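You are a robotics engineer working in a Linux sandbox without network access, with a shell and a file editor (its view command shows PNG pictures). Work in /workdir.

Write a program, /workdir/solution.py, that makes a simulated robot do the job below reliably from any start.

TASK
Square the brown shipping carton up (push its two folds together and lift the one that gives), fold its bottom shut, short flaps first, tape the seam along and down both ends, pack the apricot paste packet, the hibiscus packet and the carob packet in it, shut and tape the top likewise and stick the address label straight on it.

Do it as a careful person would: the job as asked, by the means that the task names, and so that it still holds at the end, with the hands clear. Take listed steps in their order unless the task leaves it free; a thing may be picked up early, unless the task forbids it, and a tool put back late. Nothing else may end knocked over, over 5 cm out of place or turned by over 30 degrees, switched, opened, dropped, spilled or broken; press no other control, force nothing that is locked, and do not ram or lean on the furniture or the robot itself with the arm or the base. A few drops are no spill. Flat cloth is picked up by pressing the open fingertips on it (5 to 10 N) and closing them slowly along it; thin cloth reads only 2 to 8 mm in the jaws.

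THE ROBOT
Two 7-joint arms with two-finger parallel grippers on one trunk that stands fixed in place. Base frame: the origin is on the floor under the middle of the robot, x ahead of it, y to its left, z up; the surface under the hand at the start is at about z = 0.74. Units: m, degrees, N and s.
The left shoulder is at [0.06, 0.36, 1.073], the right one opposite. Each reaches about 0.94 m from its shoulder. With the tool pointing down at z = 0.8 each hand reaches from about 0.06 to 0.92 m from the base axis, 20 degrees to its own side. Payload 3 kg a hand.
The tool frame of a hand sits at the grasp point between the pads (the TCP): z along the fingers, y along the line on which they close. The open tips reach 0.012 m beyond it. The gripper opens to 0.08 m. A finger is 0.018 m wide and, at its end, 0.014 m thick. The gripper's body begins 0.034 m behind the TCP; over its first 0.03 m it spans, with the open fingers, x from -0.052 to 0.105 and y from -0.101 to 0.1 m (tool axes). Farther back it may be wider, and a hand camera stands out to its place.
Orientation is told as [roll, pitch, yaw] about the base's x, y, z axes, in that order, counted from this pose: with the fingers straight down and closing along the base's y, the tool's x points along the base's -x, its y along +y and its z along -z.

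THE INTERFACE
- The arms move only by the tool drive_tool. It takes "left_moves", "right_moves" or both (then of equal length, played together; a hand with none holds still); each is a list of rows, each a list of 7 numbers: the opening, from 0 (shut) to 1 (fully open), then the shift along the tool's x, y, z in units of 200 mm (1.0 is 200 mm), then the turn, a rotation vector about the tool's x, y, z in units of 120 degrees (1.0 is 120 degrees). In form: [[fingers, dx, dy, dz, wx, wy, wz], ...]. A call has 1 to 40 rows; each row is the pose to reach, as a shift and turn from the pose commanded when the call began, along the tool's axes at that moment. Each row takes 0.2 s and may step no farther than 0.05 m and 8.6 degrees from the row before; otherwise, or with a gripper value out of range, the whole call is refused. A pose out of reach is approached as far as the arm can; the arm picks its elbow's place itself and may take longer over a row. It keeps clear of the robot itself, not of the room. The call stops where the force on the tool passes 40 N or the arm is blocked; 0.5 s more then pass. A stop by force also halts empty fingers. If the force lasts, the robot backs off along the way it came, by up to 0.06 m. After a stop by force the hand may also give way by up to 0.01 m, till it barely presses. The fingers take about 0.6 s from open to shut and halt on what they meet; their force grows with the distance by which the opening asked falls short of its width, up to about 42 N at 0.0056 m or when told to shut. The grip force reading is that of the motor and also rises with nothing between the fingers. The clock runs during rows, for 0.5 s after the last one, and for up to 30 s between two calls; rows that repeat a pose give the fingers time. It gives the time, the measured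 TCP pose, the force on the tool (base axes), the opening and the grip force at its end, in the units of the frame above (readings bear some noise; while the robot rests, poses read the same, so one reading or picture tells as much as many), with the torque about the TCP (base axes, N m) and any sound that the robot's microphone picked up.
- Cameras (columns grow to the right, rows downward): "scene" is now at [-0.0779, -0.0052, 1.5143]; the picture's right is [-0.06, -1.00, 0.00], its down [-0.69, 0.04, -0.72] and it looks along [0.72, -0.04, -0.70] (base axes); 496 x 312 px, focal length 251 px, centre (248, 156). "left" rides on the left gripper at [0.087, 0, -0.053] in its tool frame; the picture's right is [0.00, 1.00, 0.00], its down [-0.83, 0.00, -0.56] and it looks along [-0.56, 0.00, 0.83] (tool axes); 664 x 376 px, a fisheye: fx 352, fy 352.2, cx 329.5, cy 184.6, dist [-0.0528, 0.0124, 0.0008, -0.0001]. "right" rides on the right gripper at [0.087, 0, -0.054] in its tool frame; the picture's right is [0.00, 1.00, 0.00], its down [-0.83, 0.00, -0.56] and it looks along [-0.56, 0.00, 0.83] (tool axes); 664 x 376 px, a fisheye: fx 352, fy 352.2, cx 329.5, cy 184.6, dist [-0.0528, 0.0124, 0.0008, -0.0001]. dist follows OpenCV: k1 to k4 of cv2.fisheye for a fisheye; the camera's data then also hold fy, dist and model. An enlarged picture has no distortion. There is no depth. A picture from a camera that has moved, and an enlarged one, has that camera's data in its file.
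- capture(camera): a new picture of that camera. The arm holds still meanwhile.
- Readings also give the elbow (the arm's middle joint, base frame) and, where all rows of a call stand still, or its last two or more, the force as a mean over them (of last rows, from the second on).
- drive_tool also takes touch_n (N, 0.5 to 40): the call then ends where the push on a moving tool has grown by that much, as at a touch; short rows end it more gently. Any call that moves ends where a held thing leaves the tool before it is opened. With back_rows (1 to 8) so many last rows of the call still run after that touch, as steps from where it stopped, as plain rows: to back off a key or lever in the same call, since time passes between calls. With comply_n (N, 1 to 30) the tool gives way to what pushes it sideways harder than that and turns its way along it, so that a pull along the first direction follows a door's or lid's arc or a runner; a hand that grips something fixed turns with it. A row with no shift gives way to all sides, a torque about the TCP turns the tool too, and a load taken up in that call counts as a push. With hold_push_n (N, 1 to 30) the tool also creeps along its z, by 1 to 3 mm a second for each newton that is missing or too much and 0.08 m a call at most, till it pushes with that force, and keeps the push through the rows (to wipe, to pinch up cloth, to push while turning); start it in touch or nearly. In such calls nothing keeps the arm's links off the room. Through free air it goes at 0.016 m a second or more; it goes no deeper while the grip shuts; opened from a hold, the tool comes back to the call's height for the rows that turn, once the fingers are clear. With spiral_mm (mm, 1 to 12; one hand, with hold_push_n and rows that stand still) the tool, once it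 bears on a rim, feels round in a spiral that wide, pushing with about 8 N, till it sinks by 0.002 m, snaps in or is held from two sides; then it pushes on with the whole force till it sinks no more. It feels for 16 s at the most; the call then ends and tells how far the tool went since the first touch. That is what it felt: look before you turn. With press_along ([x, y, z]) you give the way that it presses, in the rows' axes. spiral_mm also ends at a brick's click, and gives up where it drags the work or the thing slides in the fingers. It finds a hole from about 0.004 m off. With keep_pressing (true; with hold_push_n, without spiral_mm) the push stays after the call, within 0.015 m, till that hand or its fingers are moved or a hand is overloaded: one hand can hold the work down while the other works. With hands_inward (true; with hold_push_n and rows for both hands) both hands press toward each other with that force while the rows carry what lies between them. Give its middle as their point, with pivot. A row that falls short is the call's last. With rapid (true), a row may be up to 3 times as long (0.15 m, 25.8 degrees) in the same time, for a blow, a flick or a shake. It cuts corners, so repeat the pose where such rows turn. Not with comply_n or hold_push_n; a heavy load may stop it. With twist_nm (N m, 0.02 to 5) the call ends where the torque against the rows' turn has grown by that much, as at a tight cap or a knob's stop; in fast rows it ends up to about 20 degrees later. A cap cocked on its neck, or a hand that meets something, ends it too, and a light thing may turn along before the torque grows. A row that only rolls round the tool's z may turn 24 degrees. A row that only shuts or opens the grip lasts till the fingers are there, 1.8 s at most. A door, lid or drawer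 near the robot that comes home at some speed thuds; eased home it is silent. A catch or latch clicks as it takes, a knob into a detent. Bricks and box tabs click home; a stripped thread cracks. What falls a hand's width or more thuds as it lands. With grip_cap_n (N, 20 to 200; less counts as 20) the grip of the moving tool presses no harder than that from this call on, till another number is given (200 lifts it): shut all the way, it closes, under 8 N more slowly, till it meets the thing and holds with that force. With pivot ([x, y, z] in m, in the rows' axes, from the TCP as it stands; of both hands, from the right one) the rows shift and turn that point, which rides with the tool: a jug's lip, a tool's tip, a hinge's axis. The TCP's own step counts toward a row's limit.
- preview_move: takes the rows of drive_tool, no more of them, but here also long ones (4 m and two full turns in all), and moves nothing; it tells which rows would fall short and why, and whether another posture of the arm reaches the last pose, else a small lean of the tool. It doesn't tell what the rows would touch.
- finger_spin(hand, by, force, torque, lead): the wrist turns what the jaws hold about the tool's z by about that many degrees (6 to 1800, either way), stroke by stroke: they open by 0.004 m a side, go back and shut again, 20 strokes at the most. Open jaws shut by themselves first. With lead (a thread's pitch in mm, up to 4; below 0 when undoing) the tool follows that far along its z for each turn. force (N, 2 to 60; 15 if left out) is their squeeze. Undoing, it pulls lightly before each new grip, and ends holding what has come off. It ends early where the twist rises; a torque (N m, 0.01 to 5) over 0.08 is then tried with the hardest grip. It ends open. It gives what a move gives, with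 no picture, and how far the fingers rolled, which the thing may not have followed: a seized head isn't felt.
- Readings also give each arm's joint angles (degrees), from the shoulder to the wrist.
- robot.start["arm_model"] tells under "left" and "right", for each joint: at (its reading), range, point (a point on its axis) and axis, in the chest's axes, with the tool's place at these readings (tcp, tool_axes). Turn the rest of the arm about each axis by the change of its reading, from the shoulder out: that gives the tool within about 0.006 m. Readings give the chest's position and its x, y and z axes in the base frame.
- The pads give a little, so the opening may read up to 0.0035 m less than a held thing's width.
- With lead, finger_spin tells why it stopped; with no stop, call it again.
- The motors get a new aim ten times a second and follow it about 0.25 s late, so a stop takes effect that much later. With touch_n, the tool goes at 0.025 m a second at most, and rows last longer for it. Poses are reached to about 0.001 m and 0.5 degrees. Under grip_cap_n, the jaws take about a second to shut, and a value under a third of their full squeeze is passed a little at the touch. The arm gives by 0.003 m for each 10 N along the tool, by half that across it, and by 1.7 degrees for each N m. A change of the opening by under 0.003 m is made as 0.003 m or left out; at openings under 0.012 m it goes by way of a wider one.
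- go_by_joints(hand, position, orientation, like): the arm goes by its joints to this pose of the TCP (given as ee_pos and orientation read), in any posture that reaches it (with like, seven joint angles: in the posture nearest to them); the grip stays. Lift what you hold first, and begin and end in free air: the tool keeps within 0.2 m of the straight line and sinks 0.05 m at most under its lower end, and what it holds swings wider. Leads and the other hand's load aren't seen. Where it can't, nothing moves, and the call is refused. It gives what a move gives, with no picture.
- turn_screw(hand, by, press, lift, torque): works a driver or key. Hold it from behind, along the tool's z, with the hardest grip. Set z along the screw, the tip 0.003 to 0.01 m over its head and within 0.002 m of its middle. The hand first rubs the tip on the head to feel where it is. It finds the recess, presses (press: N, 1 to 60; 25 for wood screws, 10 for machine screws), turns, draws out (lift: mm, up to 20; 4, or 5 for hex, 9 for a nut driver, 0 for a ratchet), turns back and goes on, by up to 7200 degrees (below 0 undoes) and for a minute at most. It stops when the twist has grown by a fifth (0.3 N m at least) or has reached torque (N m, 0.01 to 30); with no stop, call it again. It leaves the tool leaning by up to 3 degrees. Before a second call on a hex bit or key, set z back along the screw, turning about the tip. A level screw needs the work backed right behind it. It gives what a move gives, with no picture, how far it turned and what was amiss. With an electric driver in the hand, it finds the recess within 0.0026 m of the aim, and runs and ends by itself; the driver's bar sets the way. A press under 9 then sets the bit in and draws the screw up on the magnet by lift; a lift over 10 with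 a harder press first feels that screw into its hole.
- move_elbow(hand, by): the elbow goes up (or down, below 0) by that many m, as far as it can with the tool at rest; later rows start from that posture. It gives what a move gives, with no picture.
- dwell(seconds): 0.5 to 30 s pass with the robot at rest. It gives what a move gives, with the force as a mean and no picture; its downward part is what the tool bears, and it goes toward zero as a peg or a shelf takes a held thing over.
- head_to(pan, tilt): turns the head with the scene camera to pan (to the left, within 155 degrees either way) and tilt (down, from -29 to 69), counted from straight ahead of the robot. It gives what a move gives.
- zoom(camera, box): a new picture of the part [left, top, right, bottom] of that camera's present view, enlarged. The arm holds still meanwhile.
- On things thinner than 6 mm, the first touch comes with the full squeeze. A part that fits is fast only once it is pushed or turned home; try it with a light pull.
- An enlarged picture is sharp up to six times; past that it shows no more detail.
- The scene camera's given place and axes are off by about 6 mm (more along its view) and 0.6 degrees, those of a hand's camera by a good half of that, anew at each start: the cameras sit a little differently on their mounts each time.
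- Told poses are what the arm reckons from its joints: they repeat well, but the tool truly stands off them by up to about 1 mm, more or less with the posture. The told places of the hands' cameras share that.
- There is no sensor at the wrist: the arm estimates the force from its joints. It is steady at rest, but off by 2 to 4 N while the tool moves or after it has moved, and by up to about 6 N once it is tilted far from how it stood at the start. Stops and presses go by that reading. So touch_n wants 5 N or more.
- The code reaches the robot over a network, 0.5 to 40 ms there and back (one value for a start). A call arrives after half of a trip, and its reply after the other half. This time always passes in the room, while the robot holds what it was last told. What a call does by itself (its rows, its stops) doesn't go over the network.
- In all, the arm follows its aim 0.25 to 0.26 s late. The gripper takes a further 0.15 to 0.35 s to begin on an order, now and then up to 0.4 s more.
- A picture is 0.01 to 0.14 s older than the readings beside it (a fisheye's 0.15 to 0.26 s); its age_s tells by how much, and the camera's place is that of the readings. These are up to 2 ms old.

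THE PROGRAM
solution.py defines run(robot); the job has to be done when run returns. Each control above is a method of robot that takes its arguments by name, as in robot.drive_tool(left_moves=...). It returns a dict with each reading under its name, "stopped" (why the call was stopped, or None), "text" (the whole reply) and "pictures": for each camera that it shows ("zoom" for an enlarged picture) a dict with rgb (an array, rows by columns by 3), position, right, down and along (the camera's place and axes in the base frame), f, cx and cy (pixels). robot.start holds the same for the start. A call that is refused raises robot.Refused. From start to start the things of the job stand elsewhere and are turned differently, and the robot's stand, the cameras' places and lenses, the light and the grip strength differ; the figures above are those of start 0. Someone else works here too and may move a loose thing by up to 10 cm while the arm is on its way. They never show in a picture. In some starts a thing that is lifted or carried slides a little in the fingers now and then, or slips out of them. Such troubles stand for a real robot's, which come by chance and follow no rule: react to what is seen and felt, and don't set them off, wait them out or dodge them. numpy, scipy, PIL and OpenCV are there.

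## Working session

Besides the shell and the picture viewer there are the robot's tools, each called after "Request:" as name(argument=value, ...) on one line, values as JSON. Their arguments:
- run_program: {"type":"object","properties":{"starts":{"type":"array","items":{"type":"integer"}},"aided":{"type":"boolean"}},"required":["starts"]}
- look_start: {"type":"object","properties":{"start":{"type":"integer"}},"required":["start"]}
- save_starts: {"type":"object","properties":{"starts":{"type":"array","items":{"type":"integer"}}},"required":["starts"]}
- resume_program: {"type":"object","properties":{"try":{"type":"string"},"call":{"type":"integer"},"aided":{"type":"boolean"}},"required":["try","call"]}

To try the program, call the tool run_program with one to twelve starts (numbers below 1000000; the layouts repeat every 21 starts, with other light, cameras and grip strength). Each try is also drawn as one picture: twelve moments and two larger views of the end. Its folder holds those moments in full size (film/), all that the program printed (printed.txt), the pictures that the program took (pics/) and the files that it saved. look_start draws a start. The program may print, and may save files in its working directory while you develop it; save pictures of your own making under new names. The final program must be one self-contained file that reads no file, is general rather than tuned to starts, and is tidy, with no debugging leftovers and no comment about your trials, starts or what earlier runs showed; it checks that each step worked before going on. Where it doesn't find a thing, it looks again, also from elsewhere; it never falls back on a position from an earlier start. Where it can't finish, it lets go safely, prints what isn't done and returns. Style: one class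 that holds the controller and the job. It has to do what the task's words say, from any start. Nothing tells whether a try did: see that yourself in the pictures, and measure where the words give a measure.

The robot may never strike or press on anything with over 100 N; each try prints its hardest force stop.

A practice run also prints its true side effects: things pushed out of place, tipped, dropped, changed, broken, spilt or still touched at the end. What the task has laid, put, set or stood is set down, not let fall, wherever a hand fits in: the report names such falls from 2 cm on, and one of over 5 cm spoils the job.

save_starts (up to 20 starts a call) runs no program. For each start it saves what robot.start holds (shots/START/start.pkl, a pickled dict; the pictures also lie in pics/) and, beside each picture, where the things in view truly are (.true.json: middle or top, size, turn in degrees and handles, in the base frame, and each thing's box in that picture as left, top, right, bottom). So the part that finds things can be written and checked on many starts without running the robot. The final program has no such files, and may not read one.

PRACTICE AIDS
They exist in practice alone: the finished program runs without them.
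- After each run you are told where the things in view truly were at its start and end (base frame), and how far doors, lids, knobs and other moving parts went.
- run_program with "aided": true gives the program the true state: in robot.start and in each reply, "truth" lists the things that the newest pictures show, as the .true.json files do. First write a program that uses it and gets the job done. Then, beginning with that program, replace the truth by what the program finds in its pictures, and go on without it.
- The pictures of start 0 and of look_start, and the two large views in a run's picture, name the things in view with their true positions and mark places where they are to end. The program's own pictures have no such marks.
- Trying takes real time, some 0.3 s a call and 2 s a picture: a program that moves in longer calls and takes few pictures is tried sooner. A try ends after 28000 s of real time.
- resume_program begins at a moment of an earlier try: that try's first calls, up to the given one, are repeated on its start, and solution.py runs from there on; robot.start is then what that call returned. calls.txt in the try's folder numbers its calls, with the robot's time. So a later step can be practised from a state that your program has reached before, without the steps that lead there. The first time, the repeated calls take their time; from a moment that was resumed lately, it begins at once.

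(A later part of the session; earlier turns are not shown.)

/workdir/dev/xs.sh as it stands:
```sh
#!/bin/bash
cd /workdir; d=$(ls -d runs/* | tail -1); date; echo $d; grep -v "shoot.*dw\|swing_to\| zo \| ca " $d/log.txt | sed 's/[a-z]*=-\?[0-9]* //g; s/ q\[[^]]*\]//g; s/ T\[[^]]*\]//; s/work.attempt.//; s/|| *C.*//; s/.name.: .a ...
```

Request:
run_program(starts=[12,14,10,18,11,15,17,19,20,9], aided=true)

```text
start 12: the program ran to its end; ended at 1039 s after 530 calls; force stops 0; side effects: none; picture: runs/085_start12/film.png
truly, at the start (base frame, m): brown shipping carton middle [0.715, -0.007, 0.742], turned -110.0 degrees; apricot paste packet middle [0.677, 0.433, 0.759], turned 6.0 degrees; brown shipping carton inside top [0.673, 0.008, 0.813], turned -110.0 degrees; hibiscus packet middle [0.686, 0.349, 0.764], turned 6.0 degrees; carob packet middle [0.695, 0.264, 0.762], turned 6.0 degrees; address label middle [0.648, -0.343, 0.815], turned -91.0 degrees; brown shipping carton back wall middle [0.667, -0.139, 0.751], turned to 178.0 degrees (shut 90.0, open 0.0); brown shipping carton back bottom flap middle [0.586, -0.109, 0.751], turned to 0.0 degrees (shut 90.0, open 0.0); brown shipping carton right bottom flap middle [0.578, -0.143, 0.744], turned to -0.0 degrees (shut 90.0, open 0.0); brown shipping carton back top flap middle [0.748, -0.168, 0.751], turned to 0.0 degrees (shut 90.0, open 0.0); packet tray middle [0.686, 0.349, 0.746], turned -84.0 degrees; label feeder middle [0.674, -0.344, 0.777], turned -91.0 degrees; brown shipping carton front bottom flap middle [0.634, 0.022, 0.742], turned to 0.0 degrees (shut 90.0, open 0.0); brown shipping carton left wall middle [0.727, 0.026, 0.748], turned to 2.0 degrees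 (shut 90.0, open 0.0); brown shipping carton front top flap middle [0.796, -0.037, 0.742], turned to 0.0 degrees (shut 90.0, open 0.0); brown shipping carton left bottom flap middle [0.65, 0.054, 0.748], turned to 0.0 degrees (shut 90.0, open 0.0)
truly, at the end (base frame, m): brown shipping carton middle [0.727, -0.074, 0.792], turned -153.0 degrees; address label middle [0.699, -0.029, 0.845], turned -64.0 degrees; label feeder middle [0.674, -0.344, 0.777], turned -91.0 degrees
truly, parts that move: brown shipping carton back wall turns from 90 (shut) to 0 (open) degrees: 178 at the start, 45 to 178 on the way, 91 at the end; brown shipping carton back bottom flap turns from 90 (shut) to 0 (open) degrees: 0 at the start, 0 to 90.3 on the way, 90 at the end; brown shipping carton right bottom flap turns from 90 (shut) to 0 (open) degrees: -0 at the start, -0 to 145.1 on the way, 89.7 at the end; brown shipping carton back top flap turns from 90 (shut) to 0 (open) degrees: 0 at the start, -87.8 to 90.3 on the way, 90.3 at the end; brown shipping carton front bottom flap turns from 90 (shut) to 0 (open) degrees: 0 at the start, -3.3 to 90.3 on the way, 90 at the end; brown shipping carton left wall turns from 90 (shut) to 0 (open) degrees: 2 at the start, 2 to 135 on the way, 89 at the end; brown shipping carton front top flap turns from 90 (shut) to 0 (open) degrees: 0 at the start, -87.2 to 90.3 on the way, 90.3 at the end; brown shipping carton left bottom flap turns from 90 (shut) to 0 (open) degrees: 0 at the start, 0 to 148.2 on the way, 89.7 at the end
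Could not pack the hibiscus packet: stopped in row 3 (left hand): the force on the tool changed by as much as was asked; the commanded pose now lies on the row's line, as far along as the tool got
The carton is packed, taped and labelled.

start 14: the program ran to its end; ended at 889 s after 449 calls; force stops 0; side effects: none; picture: runs/085_start14/film.png
truly, at the start (base frame, m): brown shipping carton middle [0.697, 0.092, 0.742], turned -78.0 degrees; apricot paste packet middle [0.686, 0.349, 0.759], turned 171.0 degrees; brown shipping carton inside top [0.653, 0.083, 0.813], turned -78.0 degrees; hibiscus packet middle [0.699, 0.433, 0.764], turned 171.0 degrees; carob packet middle [0.712, 0.517, 0.762], turned 171.0 degrees; address label middle [0.66, -0.321, 0.815], turned -56.0 degrees; brown shipping carton back bottom flap middle [0.641, -0.062, 0.751], turned to 0.0 degrees (shut 90.0, open 0.0); brown shipping carton back wall middle [0.725, -0.045, 0.751], turned to 178.0 degrees (shut 90.0, open 0.0); label feeder middle [0.681, -0.306, 0.777], turned -56.0 degrees; brown shipping carton front bottom flap middle [0.612, 0.075, 0.742], turned to 0.0 degrees (shut 90.0, open 0.0); brown shipping carton left bottom flap middle [0.609, 0.11, 0.748], turned to 0.0 degrees (shut 90.0, open 0.0); packet tray middle [0.699, 0.433, 0.746], turned 81.0 degrees; brown shipping carton back top flap middle [0.81, -0.027, 0.751], turned to 0.0 degrees (shut 90.0, open 0.0); brown shipping carton left wall middle [0.69, 0.127, 0.748], turned to 2.0 degrees (shut 90.0, open 0.0); brown shipping carton front top flap middle [0.781, 0.11, 0.742], turned to 0.0 degrees (shut 90.0, open 0.0); brown shipping carton left top flap middle [0.77,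 0.144, 0.748], turned to 0.0 degrees (shut 90.0, open 0.0)
truly, at the end (base frame, m): brown shipping carton middle [0.659, 0.06, 0.792], turned 26.0 degrees; hibiscus packet middle [0.684, -0.006, 0.763], turned -65.0 degrees; carob packet middle [0.749, 0.025, 0.765], turned -64.0 degrees; address label middle [0.66, -0.321, 0.815], turned -56.0 degrees; label feeder middle [0.681, -0.306, 0.777], turned -56.0 degrees; packet tray middle [0.699, 0.433, 0.746], turned 81.0 degrees
truly, parts that move: brown shipping carton back bottom flap turns from 90 (shut) to 0 (open) degrees: 0 at the start, 0 to 90.3 on the way, 90 at the end; brown shipping carton back wall turns from 90 (shut) to 0 (open) degrees: 178 at the start, 45 to 178 on the way, 91 at the end; brown shipping carton front bottom flap turns from 90 (shut) to 0 (open) degrees: 0 at the start, -0.1 to 90.4 on the way, 90 at the end; brown shipping carton left bottom flap turns from 90 (shut) to 0 (open) degrees: 0 at the start, 0 to 150.8 on the way, 89.7 at the end; brown shipping carton back top flap turns from 90 (shut) to 0 (open) degrees: 0 at the start, -87.7 to 83.9 on the way, 47.3 at the end; brown shipping carton left wall turns from 90 (shut) to 0 (open) degrees: 2 at the start, 2 to 135 on the way, 89.1 at the end; brown shipping carton front top flap turns from 90 (shut) to 0 (open) degrees: 0 at the start, -87.9 to 84 on the way, 47.4 at the end; brown shipping carton left top flap turns from 90 (shut) to 0 (open) degrees: 0 at the start, -88.3 to 139.1 on the way, 87.2 at the end
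Could not tape the top: stopped in row 9 (left hand): the held thing left the tool; the commanded pose is now the measured one
Could not tape the top: not found: tape gun
GAVE UP 16 tape the top not found: tape gun

start 10: the program ran to its end; ended at 1045 s after 524 calls; force stops 0; side effects: none; picture: runs/085_start10/film.png
truly, at the start (base frame, m): brown shipping carton middle [0.721, -0.107, 0.742], turned -79.0 degrees; apricot paste packet middle [0.705, 0.312, 0.759], turned -15.0 degrees; brown shipping carton inside top [0.677, -0.115, 0.813], turned -79.0 degrees; hibiscus packet middle [0.682, 0.23, 0.764], turned -15.0 degrees; carob packet middle [0.66, 0.148, 0.762], turned -15.0 degrees; address label middle [0.681, -0.429, 0.815], turned -82.0 degrees; packet tray middle [0.682, 0.23, 0.746], turned -105.0 degrees; brown shipping carton back bottom flap middle [0.662, -0.26, 0.751], turned to 0.0 degrees (shut 90.0, open 0.0); brown shipping carton front bottom flap middle [0.636, -0.123, 0.742], turned to 0.0 degrees (shut 90.0, open 0.0); brown shipping carton left bottom flap middle [0.633, -0.088, 0.748], turned to 0.0 degrees (shut 90.0, open 0.0); brown shipping carton back wall middle [0.747, -0.244, 0.751], turned to 178.0 degrees (shut 90.0, open 0.0); label feeder middle [0.707, -0.425, 0.777], turned -82.0 degrees; brown shipping carton left wall middle [0.714, -0.072, 0.748], turned to 2.0 degrees (shut 90.0, open 0.0); red tape gun middle [0.906, 0.282, 0.769], turned -91.0 degrees; brown shipping carton back top flap middle [0.832, -0.228, 0.751], turned to 0.0 degrees (shut 90.0, open 0.0); brown shipping carton front top flap middle [0.806, -0.09, 0.742], turned to 0.0 degrees (shut 90.0, open 0.0)
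truly, at the end (base frame, m): brown shipping carton middle [0.653, 0.0, 0.792], turned 25.0 degrees; address label middle [0.686, -0.085, 0.845], turned -67.0 degrees; label feeder middle [0.707, -0.425, 0.777], turned -81.0 degrees
truly, parts that move: brown shipping carton back bottom flap turns from 90 (shut) to 0 (open) degrees: 0 at the start, 0 to 90.3 on the way, 90 at the end; brown shipping carton front bottom flap turns from 90 (shut) to 0 (open) degrees: 0 at the start, -2.5 to 90.3 on the way, 90 at the end; brown shipping carton left bottom flap turns from 90 (shut) to 0 (open) degrees: 0 at the start, 0 to 149.1 on the way, 89.7 at the end; brown shipping carton back wall turns from 90 (shut) to 0 (open) degrees: 178 at the start, 45 to 178 on the way, 91 at the end; brown shipping carton left wall turns from 90 (shut) to 0 (open) degrees: 2 at the start, 2 to 135 on the way, 89 at the end; brown shipping carton back top flap turns from 90 (shut) to 0 (open) degrees: 0 at the start, -88.1 to 90.3 on the way, 90.3 at the end; brown shipping carton front top flap turns from 90 (shut) to 0 (open) degrees: 0 at the start, -86.6 to 90.3 on the way, 90.2 at the end; brown shipping carton left top flap turns from 90 (shut) to 0 (open) degrees: 0 at the start, -87.9 to 137.1 on the way, 89.9 at the end
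Could not pack the carob packet: stopped in row 4 (left hand): the force on the tool changed by as much as was asked; the commanded pose now lies on the row's line, as far along as the tool got
The carton is packed, taped and labelled.

start 18: the program ran to its end; ended at 929 s after 484 calls; force stops 0; side effects: none; picture: runs/085_start18/film.png
truly, at the start (base frame, m): brown shipping carton middle [0.739, 0.056, 0.742], turned -103.0 degrees; apricot paste packet middle [0.711, 0.249, 0.759], turned -168.0 degrees; brown shipping carton inside top [0.695, 0.067, 0.813], turned -103.0 degrees; hibiscus packet middle [0.694, 0.333, 0.764], turned -168.0 degrees; carob packet middle [0.677, 0.416, 0.762], turned -168.0 degrees; address label middle [0.65, -0.31, 0.815], turned -116.0 degrees; packet tray middle [0.694, 0.333, 0.746], turned 102.0 degrees; label feeder middle [0.674, -0.321, 0.777], turned -116.0 degrees; brown shipping carton left bottom flap middle [0.666, 0.11, 0.748], turned to 0.0 degrees (shut 90.0, open 0.0); brown shipping carton back bottom flap middle [0.622, -0.06, 0.751], turned to 0.0 degrees (shut 90.0, open 0.0); brown shipping carton back wall middle [0.706, -0.08, 0.751], turned to 178.0 degrees (shut 90.0, open 0.0); brown shipping carton front bottom flap middle [0.655, 0.076, 0.742], turned to 0.0 degrees (shut 90.0, open 0.0); brown shipping carton left wall middle [0.747, 0.091, 0.748], turned to 2.0 degrees (shut 90.0, open 0.0); brown shipping carton back top flap middle [0.79, -0.1, 0.751], turned to 0.0 degrees (shut 90.0, open 0.0); red tape gun middle [0.9, 0.389, 0.769], turned -88.0 degrees; brown shipping carton left top flap middle [0.827, 0.072, 0.748], turned to 0.0 degrees (shut 90.0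, open 0.0)
truly, at the end (base frame, m): brown shipping carton middle [0.725, -0.082, 0.792], turned -154.0 degrees; hibiscus packet middle [0.685, -0.025, 0.765], turned 116.0 degrees; carob packet middle [0.75, 0.007, 0.765], turned -65.0 degrees; address label middle [0.65, -0.31, 0.815], turned -116.0 degrees; label feeder middle [0.674, -0.321, 0.777], turned -116.0 degrees
truly, parts that move: brown shipping carton left bottom flap turns from 90 (shut) to 0 (open) degrees: 0 at the start, 0 to 149 on the way, 89.7 at the end; brown shipping carton back bottom flap turns from 90 (shut) to 0 (open) degrees: 0 at the start, 0 to 90.3 on the way, 90 at the end; brown shipping carton back wall turns from 90 (shut) to 0 (open) degrees: 178 at the start, 45 to 178 on the way, 91.5 at the end; brown shipping carton front bottom flap turns from 90 (shut) to 0 (open) degrees: 0 at the start, -0.6 to 90.4 on the way, 90 at the end; brown shipping carton left wall turns from 90 (shut) to 0 (open) degrees: 2 at the start, 2 to 135 on the way, 88.5 at the end; brown shipping carton back top flap turns from 90 (shut) to 0 (open) degrees: 0 at the start, -89.2 to 83.9 on the way, 46.7 at the end; brown shipping carton left top flap turns from 90 (shut) to 0 (open) degrees: 0 at the start, -89.1 to 140.8 on the way, 87.8 at the end; brown shipping carton right wall turns from 90 (shut) to 0 (open) degrees: 2 at the start, 2 to 135 on the way, 88.5 at the end
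Could not pack the apricot paste packet: stopped in row 7 (left hand): the held thing left the tool; the commanded pose is now the measured one
Could not tape the top: stopped in row 5 (left hand): the held thing left the tool; the commanded pose is now the measured one
Could not tape the top: not found: tape gun
GAVE UP 16 tape the top not found: tape gun

start 11: the program ran to its end; ended at 1065 s after 520 calls; force stops 0; side effects: none; picture: runs/085_start11/film.png
truly, at the start (base frame, m): brown shipping carton middle [0.745, -0.065, 0.742], turned -90.0 degrees; apricot paste packet middle [0.705, 0.166, 0.759], turned 173.0 degrees; brown shipping carton inside top [0.7, -0.065, 0.813], turned -90.0 degrees; hibiscus packet middle [0.716, 0.25, 0.764], turned 173.0 degrees; carob packet middle [0.727, 0.334, 0.762], turned 173.0 degrees; address label middle [0.689, -0.41, 0.815], turned -90.0 degrees; packet tray middle [0.716, 0.25, 0.746], turned 83.0 degrees; brown shipping carton back bottom flap middle [0.659, -0.205, 0.751], turned to 0.0 degrees (shut 90.0, open 0.0); brown shipping carton left bottom flap middle [0.663, -0.03, 0.748], turned to 0.0 degrees (shut 90.0, open 0.0); brown shipping carton front bottom flap middle [0.659, -0.065, 0.742], turned to 0.0 degrees (shut 90.0, open 0.0); brown shipping carton left wall middle [0.745, -0.03, 0.748], turned to 2.0 degrees (shut 90.0, open 0.0); brown shipping carton back wall middle [0.745, -0.205, 0.751], turned to 178.0 degrees (shut 90.0, open 0.0); label feeder middle [0.715, -0.41, 0.777], turned -90.0 degrees
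truly, at the end (base frame, m): brown shipping carton middle [0.657, 0.042, 0.792], turned 24.0 degrees; address label middle [0.699, -0.047, 0.845], turned -68.0 degrees; label feeder middle [0.715, -0.41, 0.777], turned -90.0 degrees
truly, parts that move: brown shipping carton back bottom flap turns from 90 (shut) to 0 (open) degrees: 0 at the start, -3.6 to 90.4 on the way, 90 at the end; brown shipping carton left bottom flap turns from 90 (shut) to 0 (open) degrees: 0 at the start, 0 to 146.7 on the way, 89.7 at the end; brown shipping carton front bottom flap turns from 90 (shut) to 0 (open) degrees: 0 at the start, 0 to 90.3 on the way, 90 at the end; brown shipping carton left wall turns from 90 (shut) to 0 (open) degrees: 2 at the start, 2 to 135 on the way, 89 at the end; brown shipping carton back wall turns from 90 (shut) to 0 (open) degrees: 178 at the start, 45 to 178 on the way, 91 at the end; brown shipping carton right bottom flap turns from 90 (shut) to 0 (open) degrees: -0 at the start, -0 to 146.9 on the way, 89.7 at the end; brown shipping carton back top flap turns from 90 (shut) to 0 (open) degrees: 0 at the start, -89.5 to 90.4 on the way, 90.3 at the end; brown shipping carton front top flap turns from 90 (shut) to 0 (open) degrees: 0 at the start, -88.1 to 90.3 on the way, 90.3 at the end
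The carton is packed, taped and labelled.

start 15: the program ran to its end; ended at 1105 s after 538 calls; force stops 0; side effects: none; picture: runs/085_start15/film.png
truly, at the start (base frame, m): brown shipping carton middle [0.7, 0.03, 0.742], turned -87.0 degrees; apricot paste packet middle [0.661, 0.418, 0.759], turned 16.0 degrees; brown shipping carton inside top [0.656, 0.027, 0.813], turned -87.0 degrees; hibiscus packet middle [0.685, 0.337, 0.764], turned 16.0 degrees; carob packet middle [0.709, 0.255, 0.762], turned 16.0 degrees; address label middle [0.645, -0.434, 0.815], turned -66.0 degrees; brown shipping carton back bottom flap middle [0.622, -0.115, 0.751], turned to 0.0 degrees (shut 90.0, open 0.0); packet tray middle [0.685, 0.337, 0.746], turned -74.0 degrees; brown shipping carton back wall middle [0.709, -0.11, 0.751], turned to 178.0 degrees (shut 90.0, open 0.0); brown shipping carton left bottom flap middle [0.616, 0.06, 0.748], turned to 0.0 degrees (shut 90.0, open 0.0); brown shipping carton front bottom flap middle [0.614, 0.025, 0.742], turned to 0.0 degrees (shut 90.0, open 0.0); brown shipping carton left wall middle [0.698, 0.065, 0.748], turned to 2.0 degrees (shut 90.0, open 0.0); label feeder middle [0.668, -0.424, 0.777], turned -66.0 degrees; brown shipping carton back top flap middle [0.795, -0.105, 0.751], turned to 0.0 degrees (shut 90.0, open 0.0); brown shipping carton left top flap middle [0.78, 0.07, 0.748], turned to 0.0 degrees (shut 90.0, open 0.0); red tape gun middle [0.89, 0.296, 0.769], turned -96.0 degrees
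truly, at the end (base frame, m): brown shipping carton middle [0.666, 0.056, 0.792], turned 25.0 degrees; address label middle [0.702, -0.035, 0.845], turned -66.0 degrees; label feeder middle [0.668, -0.424, 0.777], turned -66.0 degrees; packet tray middle [0.685, 0.337, 0.746], turned -74.0 degrees
truly, parts that move: brown shipping carton back bottom flap turns from 90 (shut) to 0 (open) degrees: 0 at the start, -1.5 to 90.4 on the way, 90 at the end; brown shipping carton back wall turns from 90 (shut) to 0 (open) degrees: 178 at the start, 45 to 178 on the way, 90.2 at the end; brown shipping carton left bottom flap turns from 90 (shut) to 0 (open) degrees: 0 at the start, 0 to 146.3 on the way, 89.7 at the end; brown shipping carton front bottom flap turns from 90 (shut) to 0 (open) degrees: 0 at the start, -3.9 to 90.3 on the way, 90 at the end; brown shipping carton left wall turns from 90 (shut) to 0 (open) degrees: 2 at the start, 2 to 135 on the way, 89.8 at the end; brown shipping carton back top flap turns from 90 (shut) to 0 (open) degrees: 0 at the start, -86.9 to 90.3 on the way, 90.3 at the end; brown shipping carton left top flap turns from 90 (shut) to 0 (open) degrees: 0 at the start, -87.7 to 149.7 on the way, 90.2 at the end; brown shipping carton right wall turns from 90 (shut) to 0 (open) degrees: 2 at the start, 2 to 135 on the way, 89.8 at the end
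Could not fold the top's long flaps: the carton does not have the shape that it should
The carton is packed, taped and labelled.

start 17: the program ran to its end; ended at 1005 s after 509 calls; force stops 0; side effects: none; picture: runs/085_start17/film.png
truly, at the start (base frame, m): brown shipping carton middle [0.755, 0.009, 0.742], turned -107.0 degrees; apricot paste packet middle [0.646, 0.443, 0.759], turned 23.0 degrees; brown shipping carton inside top [0.712, 0.022, 0.813], turned -107.0 degrees; hibiscus packet middle [0.679, 0.365, 0.764], turned 23.0 degrees; carob packet middle [0.712, 0.286, 0.762], turned 23.0 degrees; address label middle [0.689, -0.36, 0.815], turned -90.0 degrees; brown shipping carton back bottom flap middle [0.632, -0.1, 0.751], turned to 0.0 degrees (shut 90.0, open 0.0); brown shipping carton back wall middle [0.715, -0.125, 0.751], turned to 178.0 degrees (shut 90.0, open 0.0); label feeder middle [0.715, -0.36, 0.777], turned -90.0 degrees; brown shipping carton back top flap middle [0.798, -0.149, 0.751], turned to 0.0 degrees (shut 90.0, open 0.0); packet tray middle [0.679, 0.365, 0.746], turned -67.0 degrees; brown shipping carton front bottom flap middle [0.672, 0.034, 0.742], turned to 0.0 degrees (shut 90.0, open 0.0); brown shipping carton left bottom flap middle [0.686, 0.067, 0.748], turned to 0.0 degrees (shut 90.0, open 0.0); brown shipping carton left wall middle [0.765, 0.043, 0.748], turned to 2.0 degrees (shut 90.0, open 0.0); brown shipping carton front top flap middle [0.838, -0.015, 0.742], turned to 0.0 degrees (shut 90.0, open 0.0); brown shipping carton left top flap middle [0.844, 0.019, 0.748], turned to 0.0 degrees (shut 90.0, open 0.0)
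truly, at the end (base frame, m): brown shipping carton middle [0.674, 0.058, 0.792], turned 27.0 degrees; address label middle [0.72, -0.03, 0.845], turned -64.0 degrees; packet tray middle [0.679, 0.365, 0.746], turned -67.0 degrees; label feeder middle [0.715, -0.36, 0.777], turned -90.0 degrees
truly, parts that move: brown shipping carton back bottom flap turns from 90 (shut) to 0 (open) degrees: 0 at the start, 0 to 90.3 on the way, 90 at the end; brown shipping carton back wall turns from 90 (shut) to 0 (open) degrees: 178 at the start, 45 to 178 on the way, 91.5 at the end; brown shipping carton back top flap turns from 90 (shut) to 0 (open) degrees: 0 at the start, -87.9 to 90.4 on the way, 90.3 at the end; brown shipping carton front bottom flap turns from 90 (shut) to 0 (open) degrees: 0 at the start, -2.7 to 90.3 on the way, 90 at the end; brown shipping carton left bottom flap turns from 90 (shut) to 0 (open) degrees: 0 at the start, 0 to 144.7 on the way, 89.7 at the end; brown shipping carton left wall turns from 90 (shut) to 0 (open) degrees: 2 at the start, 2 to 135 on the way, 88.5 at the end; brown shipping carton front top flap turns from 90 (shut) to 0 (open) degrees: 0 at the start, -87.7 to 90.3 on the way, 90.1 at the end; brown shipping carton left top flap turns from 90 (shut) to 0 (open) degrees: 0 at the start, -89.1 to 143 on the way, 89.9 at the end
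The carton is packed, taped and labelled.

start 19: the program ran to its end; ended at 874 s after 420 calls; force stops 0; side effects: none; picture: runs/085_start19/film.png
truly, at the start (base frame, m): brown shipping carton middle [0.745, -0.065, 0.742], turned -90.0 degrees; apricot paste packet middle [0.705, 0.365, 0.759], turned 0.0 degrees; brown shipping carton inside top [0.7, -0.065, 0.813], turned -90.0 degrees; hibiscus packet middle [0.705, 0.28, 0.764], turned 0.0 degrees; carob packet middle [0.705, 0.195, 0.762], turned 0.0 degrees; address label middle [0.689, -0.41, 0.815], turned -90.0 degrees; brown shipping carton back bottom flap middle [0.659, -0.205, 0.751], turned to 0.0 degrees (shut 90.0, open 0.0); brown shipping carton back wall middle [0.745, -0.205, 0.751], turned to 178.0 degrees (shut 90.0, open 0.0); label feeder middle [0.715, -0.41, 0.777], turned -90.0 degrees; packet tray middle [0.705, 0.28, 0.746], turned -90.0 degrees; brown shipping carton front bottom flap middle [0.659, -0.065, 0.742], turned to 0.0 degrees (shut 90.0, open 0.0); brown shipping carton left bottom flap middle [0.663, -0.03, 0.748], turned to 0.0 degrees (shut 90.0, open 0.0); brown shipping carton back top flap middle [0.831, -0.205, 0.751], turned to 0.0 degrees (shut 90.0, open 0.0); brown shipping carton left wall middle [0.745, -0.03, 0.748], turned to 2.0 degrees (shut 90.0, open 0.0); brown shipping carton front top flap middle [0.831, -0.065, 0.742], turned to 0.0 degrees (shut 90.0, open 0.0); brown shipping carton left top flap middle [0.827, -0.03, 0.748], turned to 0.0 degrees (shut 90.0, open 0.0)
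truly, at the end (base frame, m): brown shipping carton middle [0.664, 0.053, 0.792], turned 25.0 degrees; carob packet middle [0.753, 0.015, 0.765], turned -66.0 degrees; address label middle [0.689, -0.41, 0.815], turned -90.0 degrees; red tape gun middle [0.95, 0.31, 0.769], turned -128.0 degrees; packet tray middle [0.705, 0.28, 0.746], turned -90.0 degrees; large halva tin middle [1.275, 0.36, 0.785], turned -90.0 degrees; brown shipping carton right wall middle [0.792, 0.033, 0.792], turned to 88.4 degrees (shut 90.0, open 0.0); brown shipping carton right top flap middle [0.76, 0.017, 0.84], turned to 87.8 degrees (shut 90.0, open 0.0); brown shipping carton right bottom flap middle [0.76, 0.017, 0.745], turned to 89.7 degrees (shut 90.0, open 0.0); brown shipping carton front top flap middle [0.674, 0.029, 0.868], turned to 46.5 degrees (shut 90.0, open 0.0)
truly, parts that move: brown shipping carton back bottom flap turns from 90 (shut) to 0 (open) degrees: 0 at the start, 0 to 90.3 on the way, 90 at the end; brown shipping carton back wall turns from 90 (shut) to 0 (open) degrees: 178 at the start, 45 to 178 on the way, 91.6 at the end; brown shipping carton front bottom flap turns from 90 (shut) to 0 (open) degrees: 0 at the start, -3 to 90.3 on the way, 90 at the end; brown shipping carton left bottom flap turns from 90 (shut) to 0 (open) degrees: 0 at the start, 0 to 144.4 on the way, 89.7 at the end; brown shipping carton back top flap turns from 90 (shut) to 0 (open) degrees: 0 at the start, -86.9 to 84.6 on the way, 48.4 at the end; brown shipping carton left wall turns from 90 (shut) to 0 (open) degrees: 2 at the start, 2 to 135 on the way, 88.4 at the end; brown shipping carton front top flap turns from 90 (shut) to 0 (open) degrees: 0 at the start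, -86.4 to 82.7 on the way, 46.5 at the end; brown shipping carton left top flap turns from 90 (shut) to 0 (open) degrees: 0 at the start, -87.7 to 134.3 on the way, 87.7 at the end
Could not tape the top: stopped in row 1 (left hand): the held thing left the tool; the commanded pose is now the measured one
Could not tape the top: the left hand fell short of its goal
GAVE UP 16 tape the top the left hand fell short of its goal

start 20: the program ran to its end; ended at 954 s after 490 calls; force stops 0; side effects: none; picture: runs/085_start20/film.png
truly, at the start (base frame, m): brown shipping carton middle [0.745, -0.065, 0.742], turned -90.0 degrees; apricot paste packet middle [0.705, 0.365, 0.759], turned 0.0 degrees; brown shipping carton inside top [0.7, -0.065, 0.813], turned -90.0 degrees; hibiscus packet middle [0.705, 0.28, 0.764], turned 0.0 degrees; carob packet middle [0.705, 0.195, 0.762], turned 0.0 degrees; address label middle [0.689, -0.41, 0.815], turned -90.0 degrees; brown shipping carton back bottom flap middle [0.659, -0.205, 0.751], turned to 0.0 degrees (shut 90.0, open 0.0); packet tray middle [0.705, 0.28, 0.746], turned -90.0 degrees; brown shipping carton back wall middle [0.745, -0.205, 0.751], turned to 178.0 degrees (shut 90.0, open 0.0); brown shipping carton front bottom flap middle [0.659, -0.065, 0.742], turned to 0.0 degrees (shut 90.0, open 0.0); brown shipping carton left bottom flap middle [0.663, -0.03, 0.748], turned to 0.0 degrees (shut 90.0, open 0.0); label feeder middle [0.715, -0.41, 0.777], turned -90.0 degrees; brown shipping carton back top flap middle [0.831, -0.205, 0.751], turned to 0.0 degrees (shut 90.0, open 0.0); brown shipping carton left wall middle [0.745, -0.03, 0.748], turned to 2.0 degrees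 (shut 90.0, open 0.0); red tape gun middle [0.895, 0.29, 0.769], turned -90.0 degrees; brown shipping carton front top flap middle [0.831, -0.065, 0.742], turned to 0.0 degrees (shut 90.0, open 0.0)
truly, at the end (base frame, m): brown shipping carton middle [0.66, 0.044, 0.792], turned 24.0 degrees; hibiscus packet middle [0.684, -0.026, 0.763], turned 116.0 degrees; carob packet middle [0.751, 0.006, 0.765], turned -68.0 degrees; address label middle [0.689, -0.41, 0.815], turned -90.0 degrees; packet tray middle [0.705, 0.28, 0.746], turned -90.0 degrees
truly, parts that move: brown shipping carton back bottom flap turns from 90 (shut) to 0 (open) degrees: 0 at the start, 0 to 90.3 on the way, 90 at the end; brown shipping carton back wall turns from 90 (shut) to 0 (open) degrees: 178 at the start, 45 to 178 on the way, 91.5 at the end; brown shipping carton front bottom flap turns from 90 (shut) to 0 (open) degrees: 0 at the start, -4.2 to 90.3 on the way, 90 at the end; brown shipping carton left bottom flap turns from 90 (shut) to 0 (open) degrees: 0 at the start, 0 to 146.8 on the way, 89.7 at the end; brown shipping carton back top flap turns from 90 (shut) to 0 (open) degrees: 0 at the start, -87.7 to 83.8 on the way, 47.1 at the end; brown shipping carton left wall turns from 90 (shut) to 0 (open) degrees: 2 at the start, 2 to 135 on the way, 88.5 at the end; brown shipping carton front top flap turns from 90 (shut) to 0 (open) degrees: 0 at the start, -86.8 to 82.9 on the way, 46.5 at the end; brown shipping carton left top flap turns from 90 (shut) to 0 (open) degrees: 0 at the start, -88.4 to 132.2 on the way, 87.7 at the end
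Could not pack the hibiscus packet: stopped in row 3 (left hand): the force on the tool changed by as much as was asked; the commanded pose now lies on the row's line, as far along as the tool got
Could not tape the top: stopped in row 5 (left hand): the held thing left the tool; the commanded pose is now the measured one
Could not tape the top: not found: tape gun
GAVE UP 16 tape the top not found: tape gun

start 9: the program ran to its end; ended at 1113 s after 547 calls; force stops 1, the hardest at 44 N; side effects: none; picture: runs/085_start9/film.png
truly, at the start (base frame, m): brown shipping carton middle [0.692, 0.012, 0.742], turned -103.0 degrees; apricot paste packet middle [0.7, 0.395, 0.759], turned -10.0 degrees; brown shipping carton inside top [0.648, 0.022, 0.813], turned -103.0 degrees; hibiscus packet middle [0.686, 0.311, 0.764], turned -10.0 degrees; carob packet middle [0.671, 0.227, 0.762], turned -10.0 degrees; address label middle [0.713, -0.324, 0.815], turned -76.0 degrees; brown shipping carton right bottom flap middle [0.571, -0.14, 0.744], turned to -0.0 degrees (shut 90.0, open 0.0); brown shipping carton back bottom flap middle [0.576, -0.105, 0.751], turned to 0.0 degrees (shut 90.0, open 0.0); brown shipping carton back wall middle [0.66, -0.125, 0.751], turned to 178.0 degrees (shut 90.0, open 0.0); label feeder middle [0.738, -0.318, 0.777], turned -76.0 degrees; brown shipping carton back top flap middle [0.744, -0.144, 0.751], turned to 0.0 degrees (shut 90.0, open 0.0); packet tray middle [0.686, 0.311, 0.746], turned -100.0 degrees; brown shipping carton left bottom flap middle [0.62, 0.065, 0.748], turned to 0.0 degrees (shut 90.0, open 0.0); brown shipping carton front bottom flap middle [0.608, 0.031, 0.742],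 turned to 0.0 degrees (shut 90.0, open 0.0); brown shipping carton left wall middle [0.7, 0.046, 0.748], turned to 2.0 degrees (shut 90.0, open 0.0); brown shipping carton front top flap middle [0.776, -0.008, 0.742], turned to 0.0 degrees (shut 90.0, open 0.0)
truly, at the end (base frame, m): brown shipping carton middle [0.726, -0.076, 0.792], turned -155.0 degrees; address label middle [0.703, -0.035, 0.845], turned -66.0 degrees
truly, parts that move: brown shipping carton right bottom flap turns from 90 (shut) to 0 (open) degrees: -0 at the start, -0 to 146.5 on the way, 89.7 at the end; brown shipping carton back bottom flap turns from 90 (shut) to 0 (open) degrees: 0 at the start, -1.5 to 90.3 on the way, 90 at the end; brown shipping carton back wall turns from 90 (shut) to 0 (open) degrees: 178 at the start, 45 to 178 on the way, 91.4 at the end; brown shipping carton back top flap turns from 90 (shut) to 0 (open) degrees: 0 at the start, -87.7 to 90.3 on the way, 90.1 at the end; brown shipping carton left bottom flap turns from 90 (shut) to 0 (open) degrees: 0 at the start, -0.5 to 147.1 on the way, 89.7 at the end; brown shipping carton front bottom flap turns from 90 (shut) to 0 (open) degrees: 0 at the start, -3.7 to 90.4 on the way, 90 at the end; brown shipping carton left wall turns from 90 (shut) to 0 (open) degrees: 2 at the start, 2 to 135 on the way, 88.6 at the end; brown shipping carton front top flap turns from 90 (shut) to 0 (open) degrees: 0 at the start, -88.5 to 90.4 on the way, 90.3 at the end
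Could not square the carton up: stopped in row 24 (left hand): the force on the tool passed its limit at 44 N (the readings are from after the stop); the commanded pose is now the measured one
Could not pack the carob packet: the left hand fell short of its goal
The carton is packed, taped and labelled.
```

```bash
cd /workdir; for r in 14 18 19 20; do echo == $r; n=$(grep -n "FAILED 16" runs/085_start$r/log.txt | head -1 | cut -d: -f1); head -n $((n+3)) runs/085_start$r/log.txt | tail -n 13 | grep -v " ca \| zo \|shoot" | sed 's/ T\[[^]]*\]//; s/[a-z]*=-\?[0-9]* //g; s/work.attempt.//' | cut -c1-210; done; cat tmp/t78.txt
```

```text
== 14
   SPOT tape gun 0.40 [887 370 275] err [1 11 2]
#379 t781 tape.take dr | L[858 446 811] F[0 -1 1] o55.7 q[-24 67 31 61 -43 52 -72] || C[659 60 792] y26 t90
#380 t786 tape.take dr | L[861 428 777] F[1 -0 0] o29.6 q[-21 71 30 58 -43 50 -70] || C[659 60 792] y26 t90
#381 t788 tape.take dr | L[860 428 777] F[2 -0 2] o23.8 q[-21 71 30 58 -43 51 -71] || C[659 60 792] y26 t90 HELD red t[-33 16 6]g22 tilt4/10
#382 t792 tape.take dr | L[860 428 866] F[1 2 -3] o22.0 q[-4 54 -10 72 -115 -3 28] || C[659 60 792] y26 t90 HELD red t[-33 17 6]g22 tilt52/52
#383 t794 tape.rise dr | L[860 428 1199] F[3 2 1] o0.0 q[-27 26 26 87 -40 20 -59] ||  C[659 60 792] y26 t90
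   NOTE 383 ['heard: thud', 'stopped in row 9 (left hand): the held thing left the tool; the commanded pose is now the measured one']
FAILED 16 RuntimeError('stopped in row 9 (left hand): the held thing left the tool; the commanded pose is now the measured one') | move:668 < rise:726 < tape:1310 < f:1601
#384 t797 back_off.back_off.wait dw ||  C[659 60 792] y26 t90
#385 t798 back_off.back_off.park.swing_to go | L[687 479 1168] F[2 -0 0] o0.0 q[-22 0 14 112 -20 44 -37] ||  C[659 60 792] y26 t90
#386 t800 back_off.back_off.park.swing_to go | L[466 468 1122] F[1 -0 -0] o0.0 q[-15 -24 -0 136 0 68 -15] ||  C[659 60 792] y26 t90
== 18
   SPOT tape gun 0.43 [908 356 275] err [3 7 2]
#412 t826 tape.take dr | L[879 432 810] F[-1 0 1] o56.1 q[-24 71 35 57 -49 49 -68] || C[725 -82 792] y-154 t90
#413 t830 tape.take dr | L[881 414 776] F[-1 -1 1] o32.2 q[-21 75 33 54 -49 48 -67] || C[725 -82 792] y-154 t90
#414 t832 tape.take dr | L[882 414 778] F[-1 -0 4] o23.0 q[-21 75 34 54 -49 48 -68] || C[725 -82 792] y-154 t90 HELD red t[-31 17 4]g27 tilt11/15
#415 t836 tape.take dr | L[881 414 866] F[-1 -0 -4] o21.8 q[-11 57 3 72 -101 3 6] || C[725 -82 792] y-154 t90 HELD red t[-31 17 4]g27 tilt52/52
#416 t838 tape.rise dr | L[880 414 1045] F[-0 1 -0] o0.0 q[-22 39 18 85 -67 11 -34] ||  C[725 -82 792] y-154 t90
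   NOTE 416 ['heard: thud', 'stopped in row 5 (left hand): the held thing left the tool; the commanded pose is now the measured one']
FAILED 16 RuntimeError('stopped in row 5 (left hand): the held thing left the tool; the commanded pose is now the measured one') | move:668 < rise:726 < tape:1310 < f:1601
#417 t840 back_off.back_off.wait dw ||  C[725 -82 792] y-154 t90
#418 t842 back_off.back_off dr | L[880 414 1045] F[0 -0 1] o48.4 q[-22 39 18 85 -67 11 -34] ||  C[725 -82 792] y-154 t90
#419 t843 back_off.back_off dr | L[857 409 1063] F[-0 -2 0] o48.4 q[-22 33 18 91 -67 10 -32] ||  C[725 -82 792] y-154 t90
== 19
   SPOT tape gun 0.41 [903 253 275] err [-0 4 2]
#388 t816 tape.take dr | L[874 329 811] F[-1 -1 0] o56.4 q[22 72 -37 53 34 54 -92] || C[664 53 792] y25 t90
#389 t821 tape.take dr | L[876 311 776] F[-1 -1 -2] o30.3 q[21 78 -35 47 33 54 -89] || C[664 53 792] y25 t90
#390 t823 tape.take dr | L[877 311 779] F[-1 -0 3] o21.9 q[21 77 -35 47 33 54 -89] || C[664 53 792] y25 t90 HELD red t[-30 18 4]g37 tilt10/10
#391 t826 tape.take dr | L[875 311 868] F[-2 -2 -2] o25.2 q[26 60 -22 83 47 -11 -109] || C[664 53 792] y25 t90
#392 t827 tape.rise dr | L[876 312 889] F[-2 -1 -1] o0.0 q[28 58 -25 84 47 -8 -108] || C[664 53 792] y25 t90
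   NOTE 392 ['stopped in row 1 (left hand): the held thing left the tool; the commanded pose is now the measured one']
FAILED 16 RuntimeError('stopped in row 1 (left hand): the held thing left the tool; the commanded pose is now the measured one') | move:668 < rise:726 < tape:1310 < f:1601
#393 t830 back_off.back_off.wait dw || C[664 53 792] y25 t90
#394 t831 back_off.back_off dr | L[876 311 889] F[-2 -1 -0] o47.7 q[29 58 -25 84 47 -8 -108] || C[664 53 792] y25 t90
#395 t832 back_off.back_off dr | L[852 306 906] F[-2 0 -1] o47.7 q[29 52 -23 92 47 -11 -110] || C[664 53 792] y25 t90
== 20
   SPOT tape gun 0.29 [911 255 275] err [4 6 2]
#413 t840 tape.take dr | L[883 331 811] F[0 -0 2] o55.9 q[17 72 -28 48 24 54 -88] || C[660 44 792] y24 t90
#414 t844 tape.take dr | L[884 312 777] F[0 -1 1] o29.9 q[16 79 -27 41 23 55 -85] || C[660 44 792] y24 t90
#415 t846 tape.take dr | L[884 312 779] F[-0 1 4] o22.1 q[15 79 -27 41 23 55 -85] || C[660 44 792] y24 t90 HELD red t[-31 18 6]g31 tilt9/10
#416 t850 tape.take dr | L[884 313 866] F[1 1 -5] o21.8 q[26 61 -24 83 31 -10 -93] || C[660 44 792] y24 t90 HELD red t[-31 17 6]g31 tilt52/52
#417 t851 tape.rise dr | L[884 312 1019] F[2 1 1] o0.0 q[34 47 -36 89 32 2 -94] || C[660 44 792] y24 t90
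   NOTE 417 ['stopped in row 5 (left hand): the held thing left the tool; the commanded pose is now the measured one']
FAILED 16 RuntimeError('stopped in row 5 (left hand): the held thing left the tool; the commanded pose is now the measured one') | move:668 < rise:726 < tape:1310 < f:1601
#418 t854 back_off.back_off.wait dw || C[660 44 792] y24 t90
#419 t856 back_off.back_off dr | L[884 312 1019] F[2 1 0] o48.1 q[34 47 -36 89 32 2 -94] || C[660 44 792] y24 t90
#420 t857 back_off.back_off dr | L[860 308 1037] F[1 0 2] o48.1 q[38 42 -38 96 31 1 -94] || C[660 44 792] y24 t90
16 table [ 0.495  0.283 45.   ] carton [  0.637   0.338 -44.   ] bench [ 0.582  0.355 87.029]
  15.3 0.1 0.1 10 [ 0.538  0.381 10.   ] 4.5+2.8+2.2+4.4+0.8+0.2+0.5
1 table [ 0.488  0.276 45.   ] carton [ 0.68   0.391 55.   ] bench [ 0.587  0.339 88.336]
  41.4 0.1 0 10 [ 0.597  0.308 10.   ] 4.5+3.0+0.9+31.6+0.9+0.2+0.4
  43.2 0.1 0.15 10 [ 0.491  0.414 10.   ] 16.5+2.9+17.1+4.3+0.9+0.8+0.8
4 table [ 0.489  0.281 45.   ] carton [  0.611   0.386 -45.   ] bench [ 0.63   0.308 89.911]
  27.4 0.1 0.05 10 [ 0.534  0.378 10.   ] 4.5+3.1+13.0+4.8+0.8+0.2+1.0
  43.9 0.1 0 10 [ 0.569  0.343 10.   ] 4.5+3.0+0.9+31.6+2.7+0.2+1.0
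```

```bash
cd /workdir && ls runs/085_start14/film | tail -4; ls runs/085_start14/pics | tail -22 | tr '\n' ' '; for r in 14 18 20 19; do echo == $r; n=$(grep -n "FAILED 16" runs/085_start$r/log.txt | head -1 | cut -d: -f1); tail -n +$n runs/085_start$r/log.txt | grep "SPOT\|FAILED" | cut -c1-150 | tr '\n' ';'; echo; done
```

```text
08_452s.png
09_562s.png
10_779s.png
11_889s.png
458_left.json 458_left.png 462_right.json 462_right.png 465_zoom.json 465_zoom.png 471_left.json 471_left.png 476_left.json 476_left.png 478_right.json 478_right.png 479_zoom.json 479_zoom.png 483_left.json 483_left.png 487_right.json 487_right.png 491_left.json 491_left.png 495_right.json 495_right.png == 14
FAILED 16 RuntimeError('stopped in row 9 (left hand): the held thing left the tool; the commanded pose is now the measured one') | move:668 < rise:726;   SPOT tape gun -1.00 False err None;   SPOT tape gun 0.00 [1061 149 295] err [-18 -396 -76];   SPOT tape gun 0.00 [711 466 301] err [-368 -79 -70];   SPOT tape gun 0.00 [381 474 374] err [-697 -71 3];   SPOT tape gun -1.00 False err None;   SPOT tape gun 0.00 [734 474 293] err [-345 -72 -78];   SPOT tape gun -0.88 [668 -21 335] err [-411 -566 -36];   SPOT tape gun -0.79 [669 -21 351] err [-410 -566 -20];FAILED 16 RuntimeError('not found: tape gun') | survey:978 < reach_for:1054 < take:1240 < tape:1309 < f:1601;   SPOT tape gun -1.00 False err None;   SPOT tape gun 0.00 [1043 180 322] err [-36 -365 -49];   SPOT tape gun 0.00 [711 466 301] err [-368 -79 -70];   SPOT tape gun 0.00 [381 474 374] err [-697 -71 3];   SPOT tape gun -1.00 False err None;   SPOT tape gun 0.00 [734 474 293] err [-345 -72 -78];   SPOT tape gun -0.88 [668 -21 341] err [-411 -566 -30];   SPOT tape gun -0.82 [665 -16 356] err [-413 -561 -15];FAILED 16 RuntimeError('not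 found: tape gun') | survey:978 < reach_for:1054 < take:1240 < tape:1309 < f:1601;
== 18
FAILED 16 RuntimeError('stopped in row 5 (left hand): the held thing left the tool; the commanded pose is now the measured one') | move:668 < rise:726;   SPOT tape gun -1.00 False err None;   SPOT tape gun 0.00 [1028 155 303] err [-173 -186 -2];   SPOT tape gun 0.00 [661 483 312] err [-540 143 7];   SPOT tape gun 0.00 [387 304 421] err [-814 -36 -64];   SPOT tape gun 0.00 [375 370 447] err [-827 29 -38];   SPOT tape gun 0.00 [732 452 301] err [-469 112 -4];   SPOT tape gun 0.00 [460 387 257] err [-741 46 -48];   SPOT tape gun 0.00 [402 322 289] err [-799 -18 -16];FAILED 16 RuntimeError('not found: tape gun') | survey:978 < reach_for:1054 < take:1240 < tape:1309 < f:1601;   SPOT tape gun -1.00 False err None;   SPOT tape gun 0.00 [1043 134 291] err [-158 -206 -14];   SPOT tape gun 0.00 [661 483 312] err [-540 143 7];   SPOT tape gun 0.00 [387 304 421] err [-814 -36 -64];   SPOT tape gun 0.00 [508 276 440] err [-693 -64 -45];   SPOT tape gun 0.00 [661 483 312] err [-540 143 7];   SPOT tape gun -0.95 [670 -33 334] err [-531 -373 29];   SPOT tape gun -0.81 [668 -34 350] err [-533 -374 45];FAILED 16 RuntimeError('not found: tape gun') | survey:978 < reach_for:1054 < take:1240 < tape:1309 < f:1601;
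== 20
FAILED 16 RuntimeError('stopped in row 5 (left hand): the held thing left the tool; the commanded pose is now the measured one') | move:668 < rise:726;   SPOT tape gun -1.00 False err None;   SPOT tape gun 0.00 [1102 -20 305] err [66 -275 61];   SPOT tape gun 0.00 [664 381 312] err [-372 126 68];   SPOT tape gun -0.76 [987 264 220] err [-49 9 -24];   SPOT tape gun -0.79 [988 272 215] err [-48 17 -29];   SPOT tape gun 0.00 [664 381 312] err [-372 126 68];   SPOT tape gun 0.00 [1074 168 180] err [38 -87 -64];   SPOT tape gun 0.00 [1235 235 20] err [199 -20 -44];FAILED 16 RuntimeError('not found: tape gun') | survey:978 < reach_for:1054 < take:1240 < tape:1309 < f:1601;   SPOT tape gun -1.00 False err None;   SPOT tape gun 0.00 [1053 34 303] err [17 -221 59];   SPOT tape gun 0.00 [664 381 312] err [-372 126 68];   SPOT tape gun -0.78 [987 264 220] err [-49 9 -24];   SPOT tape gun -0.76 [995 268 216] err [-41 13 -28];   SPOT tape gun 0.00 [664 381 312] err [-372 126 68];   SPOT tape gun 0.00 [1107 163 180] err [70 -92 -64];   SPOT tape gun 0.00 [1218 212 20] err [182 -43 -44];FAILED 16 RuntimeError('not found: tape gun') | survey:978 < reach_for:1054 < take:1240 < tape:1309 < f:1601;
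== 19
FAILED 16 RuntimeError('stopped in row 1 (left hand): the held thing left the tool; the commanded pose is now the measured one') | move:668 < rise:726;   SPOT tape gun 0.69 [930 279 234] err [-2 2 2];FAILED 16 RuntimeError('the left hand fell short of its goal') | move:668 < approach:767 < reach_for:1046 < take:1240 < tape:1309 < f:1601;FAILED 16 RuntimeError('the left hand fell short of its goal') | move:668 < approach:767 < reach_for:1046 < take:1240 < tape:1309 < f:1601;
```

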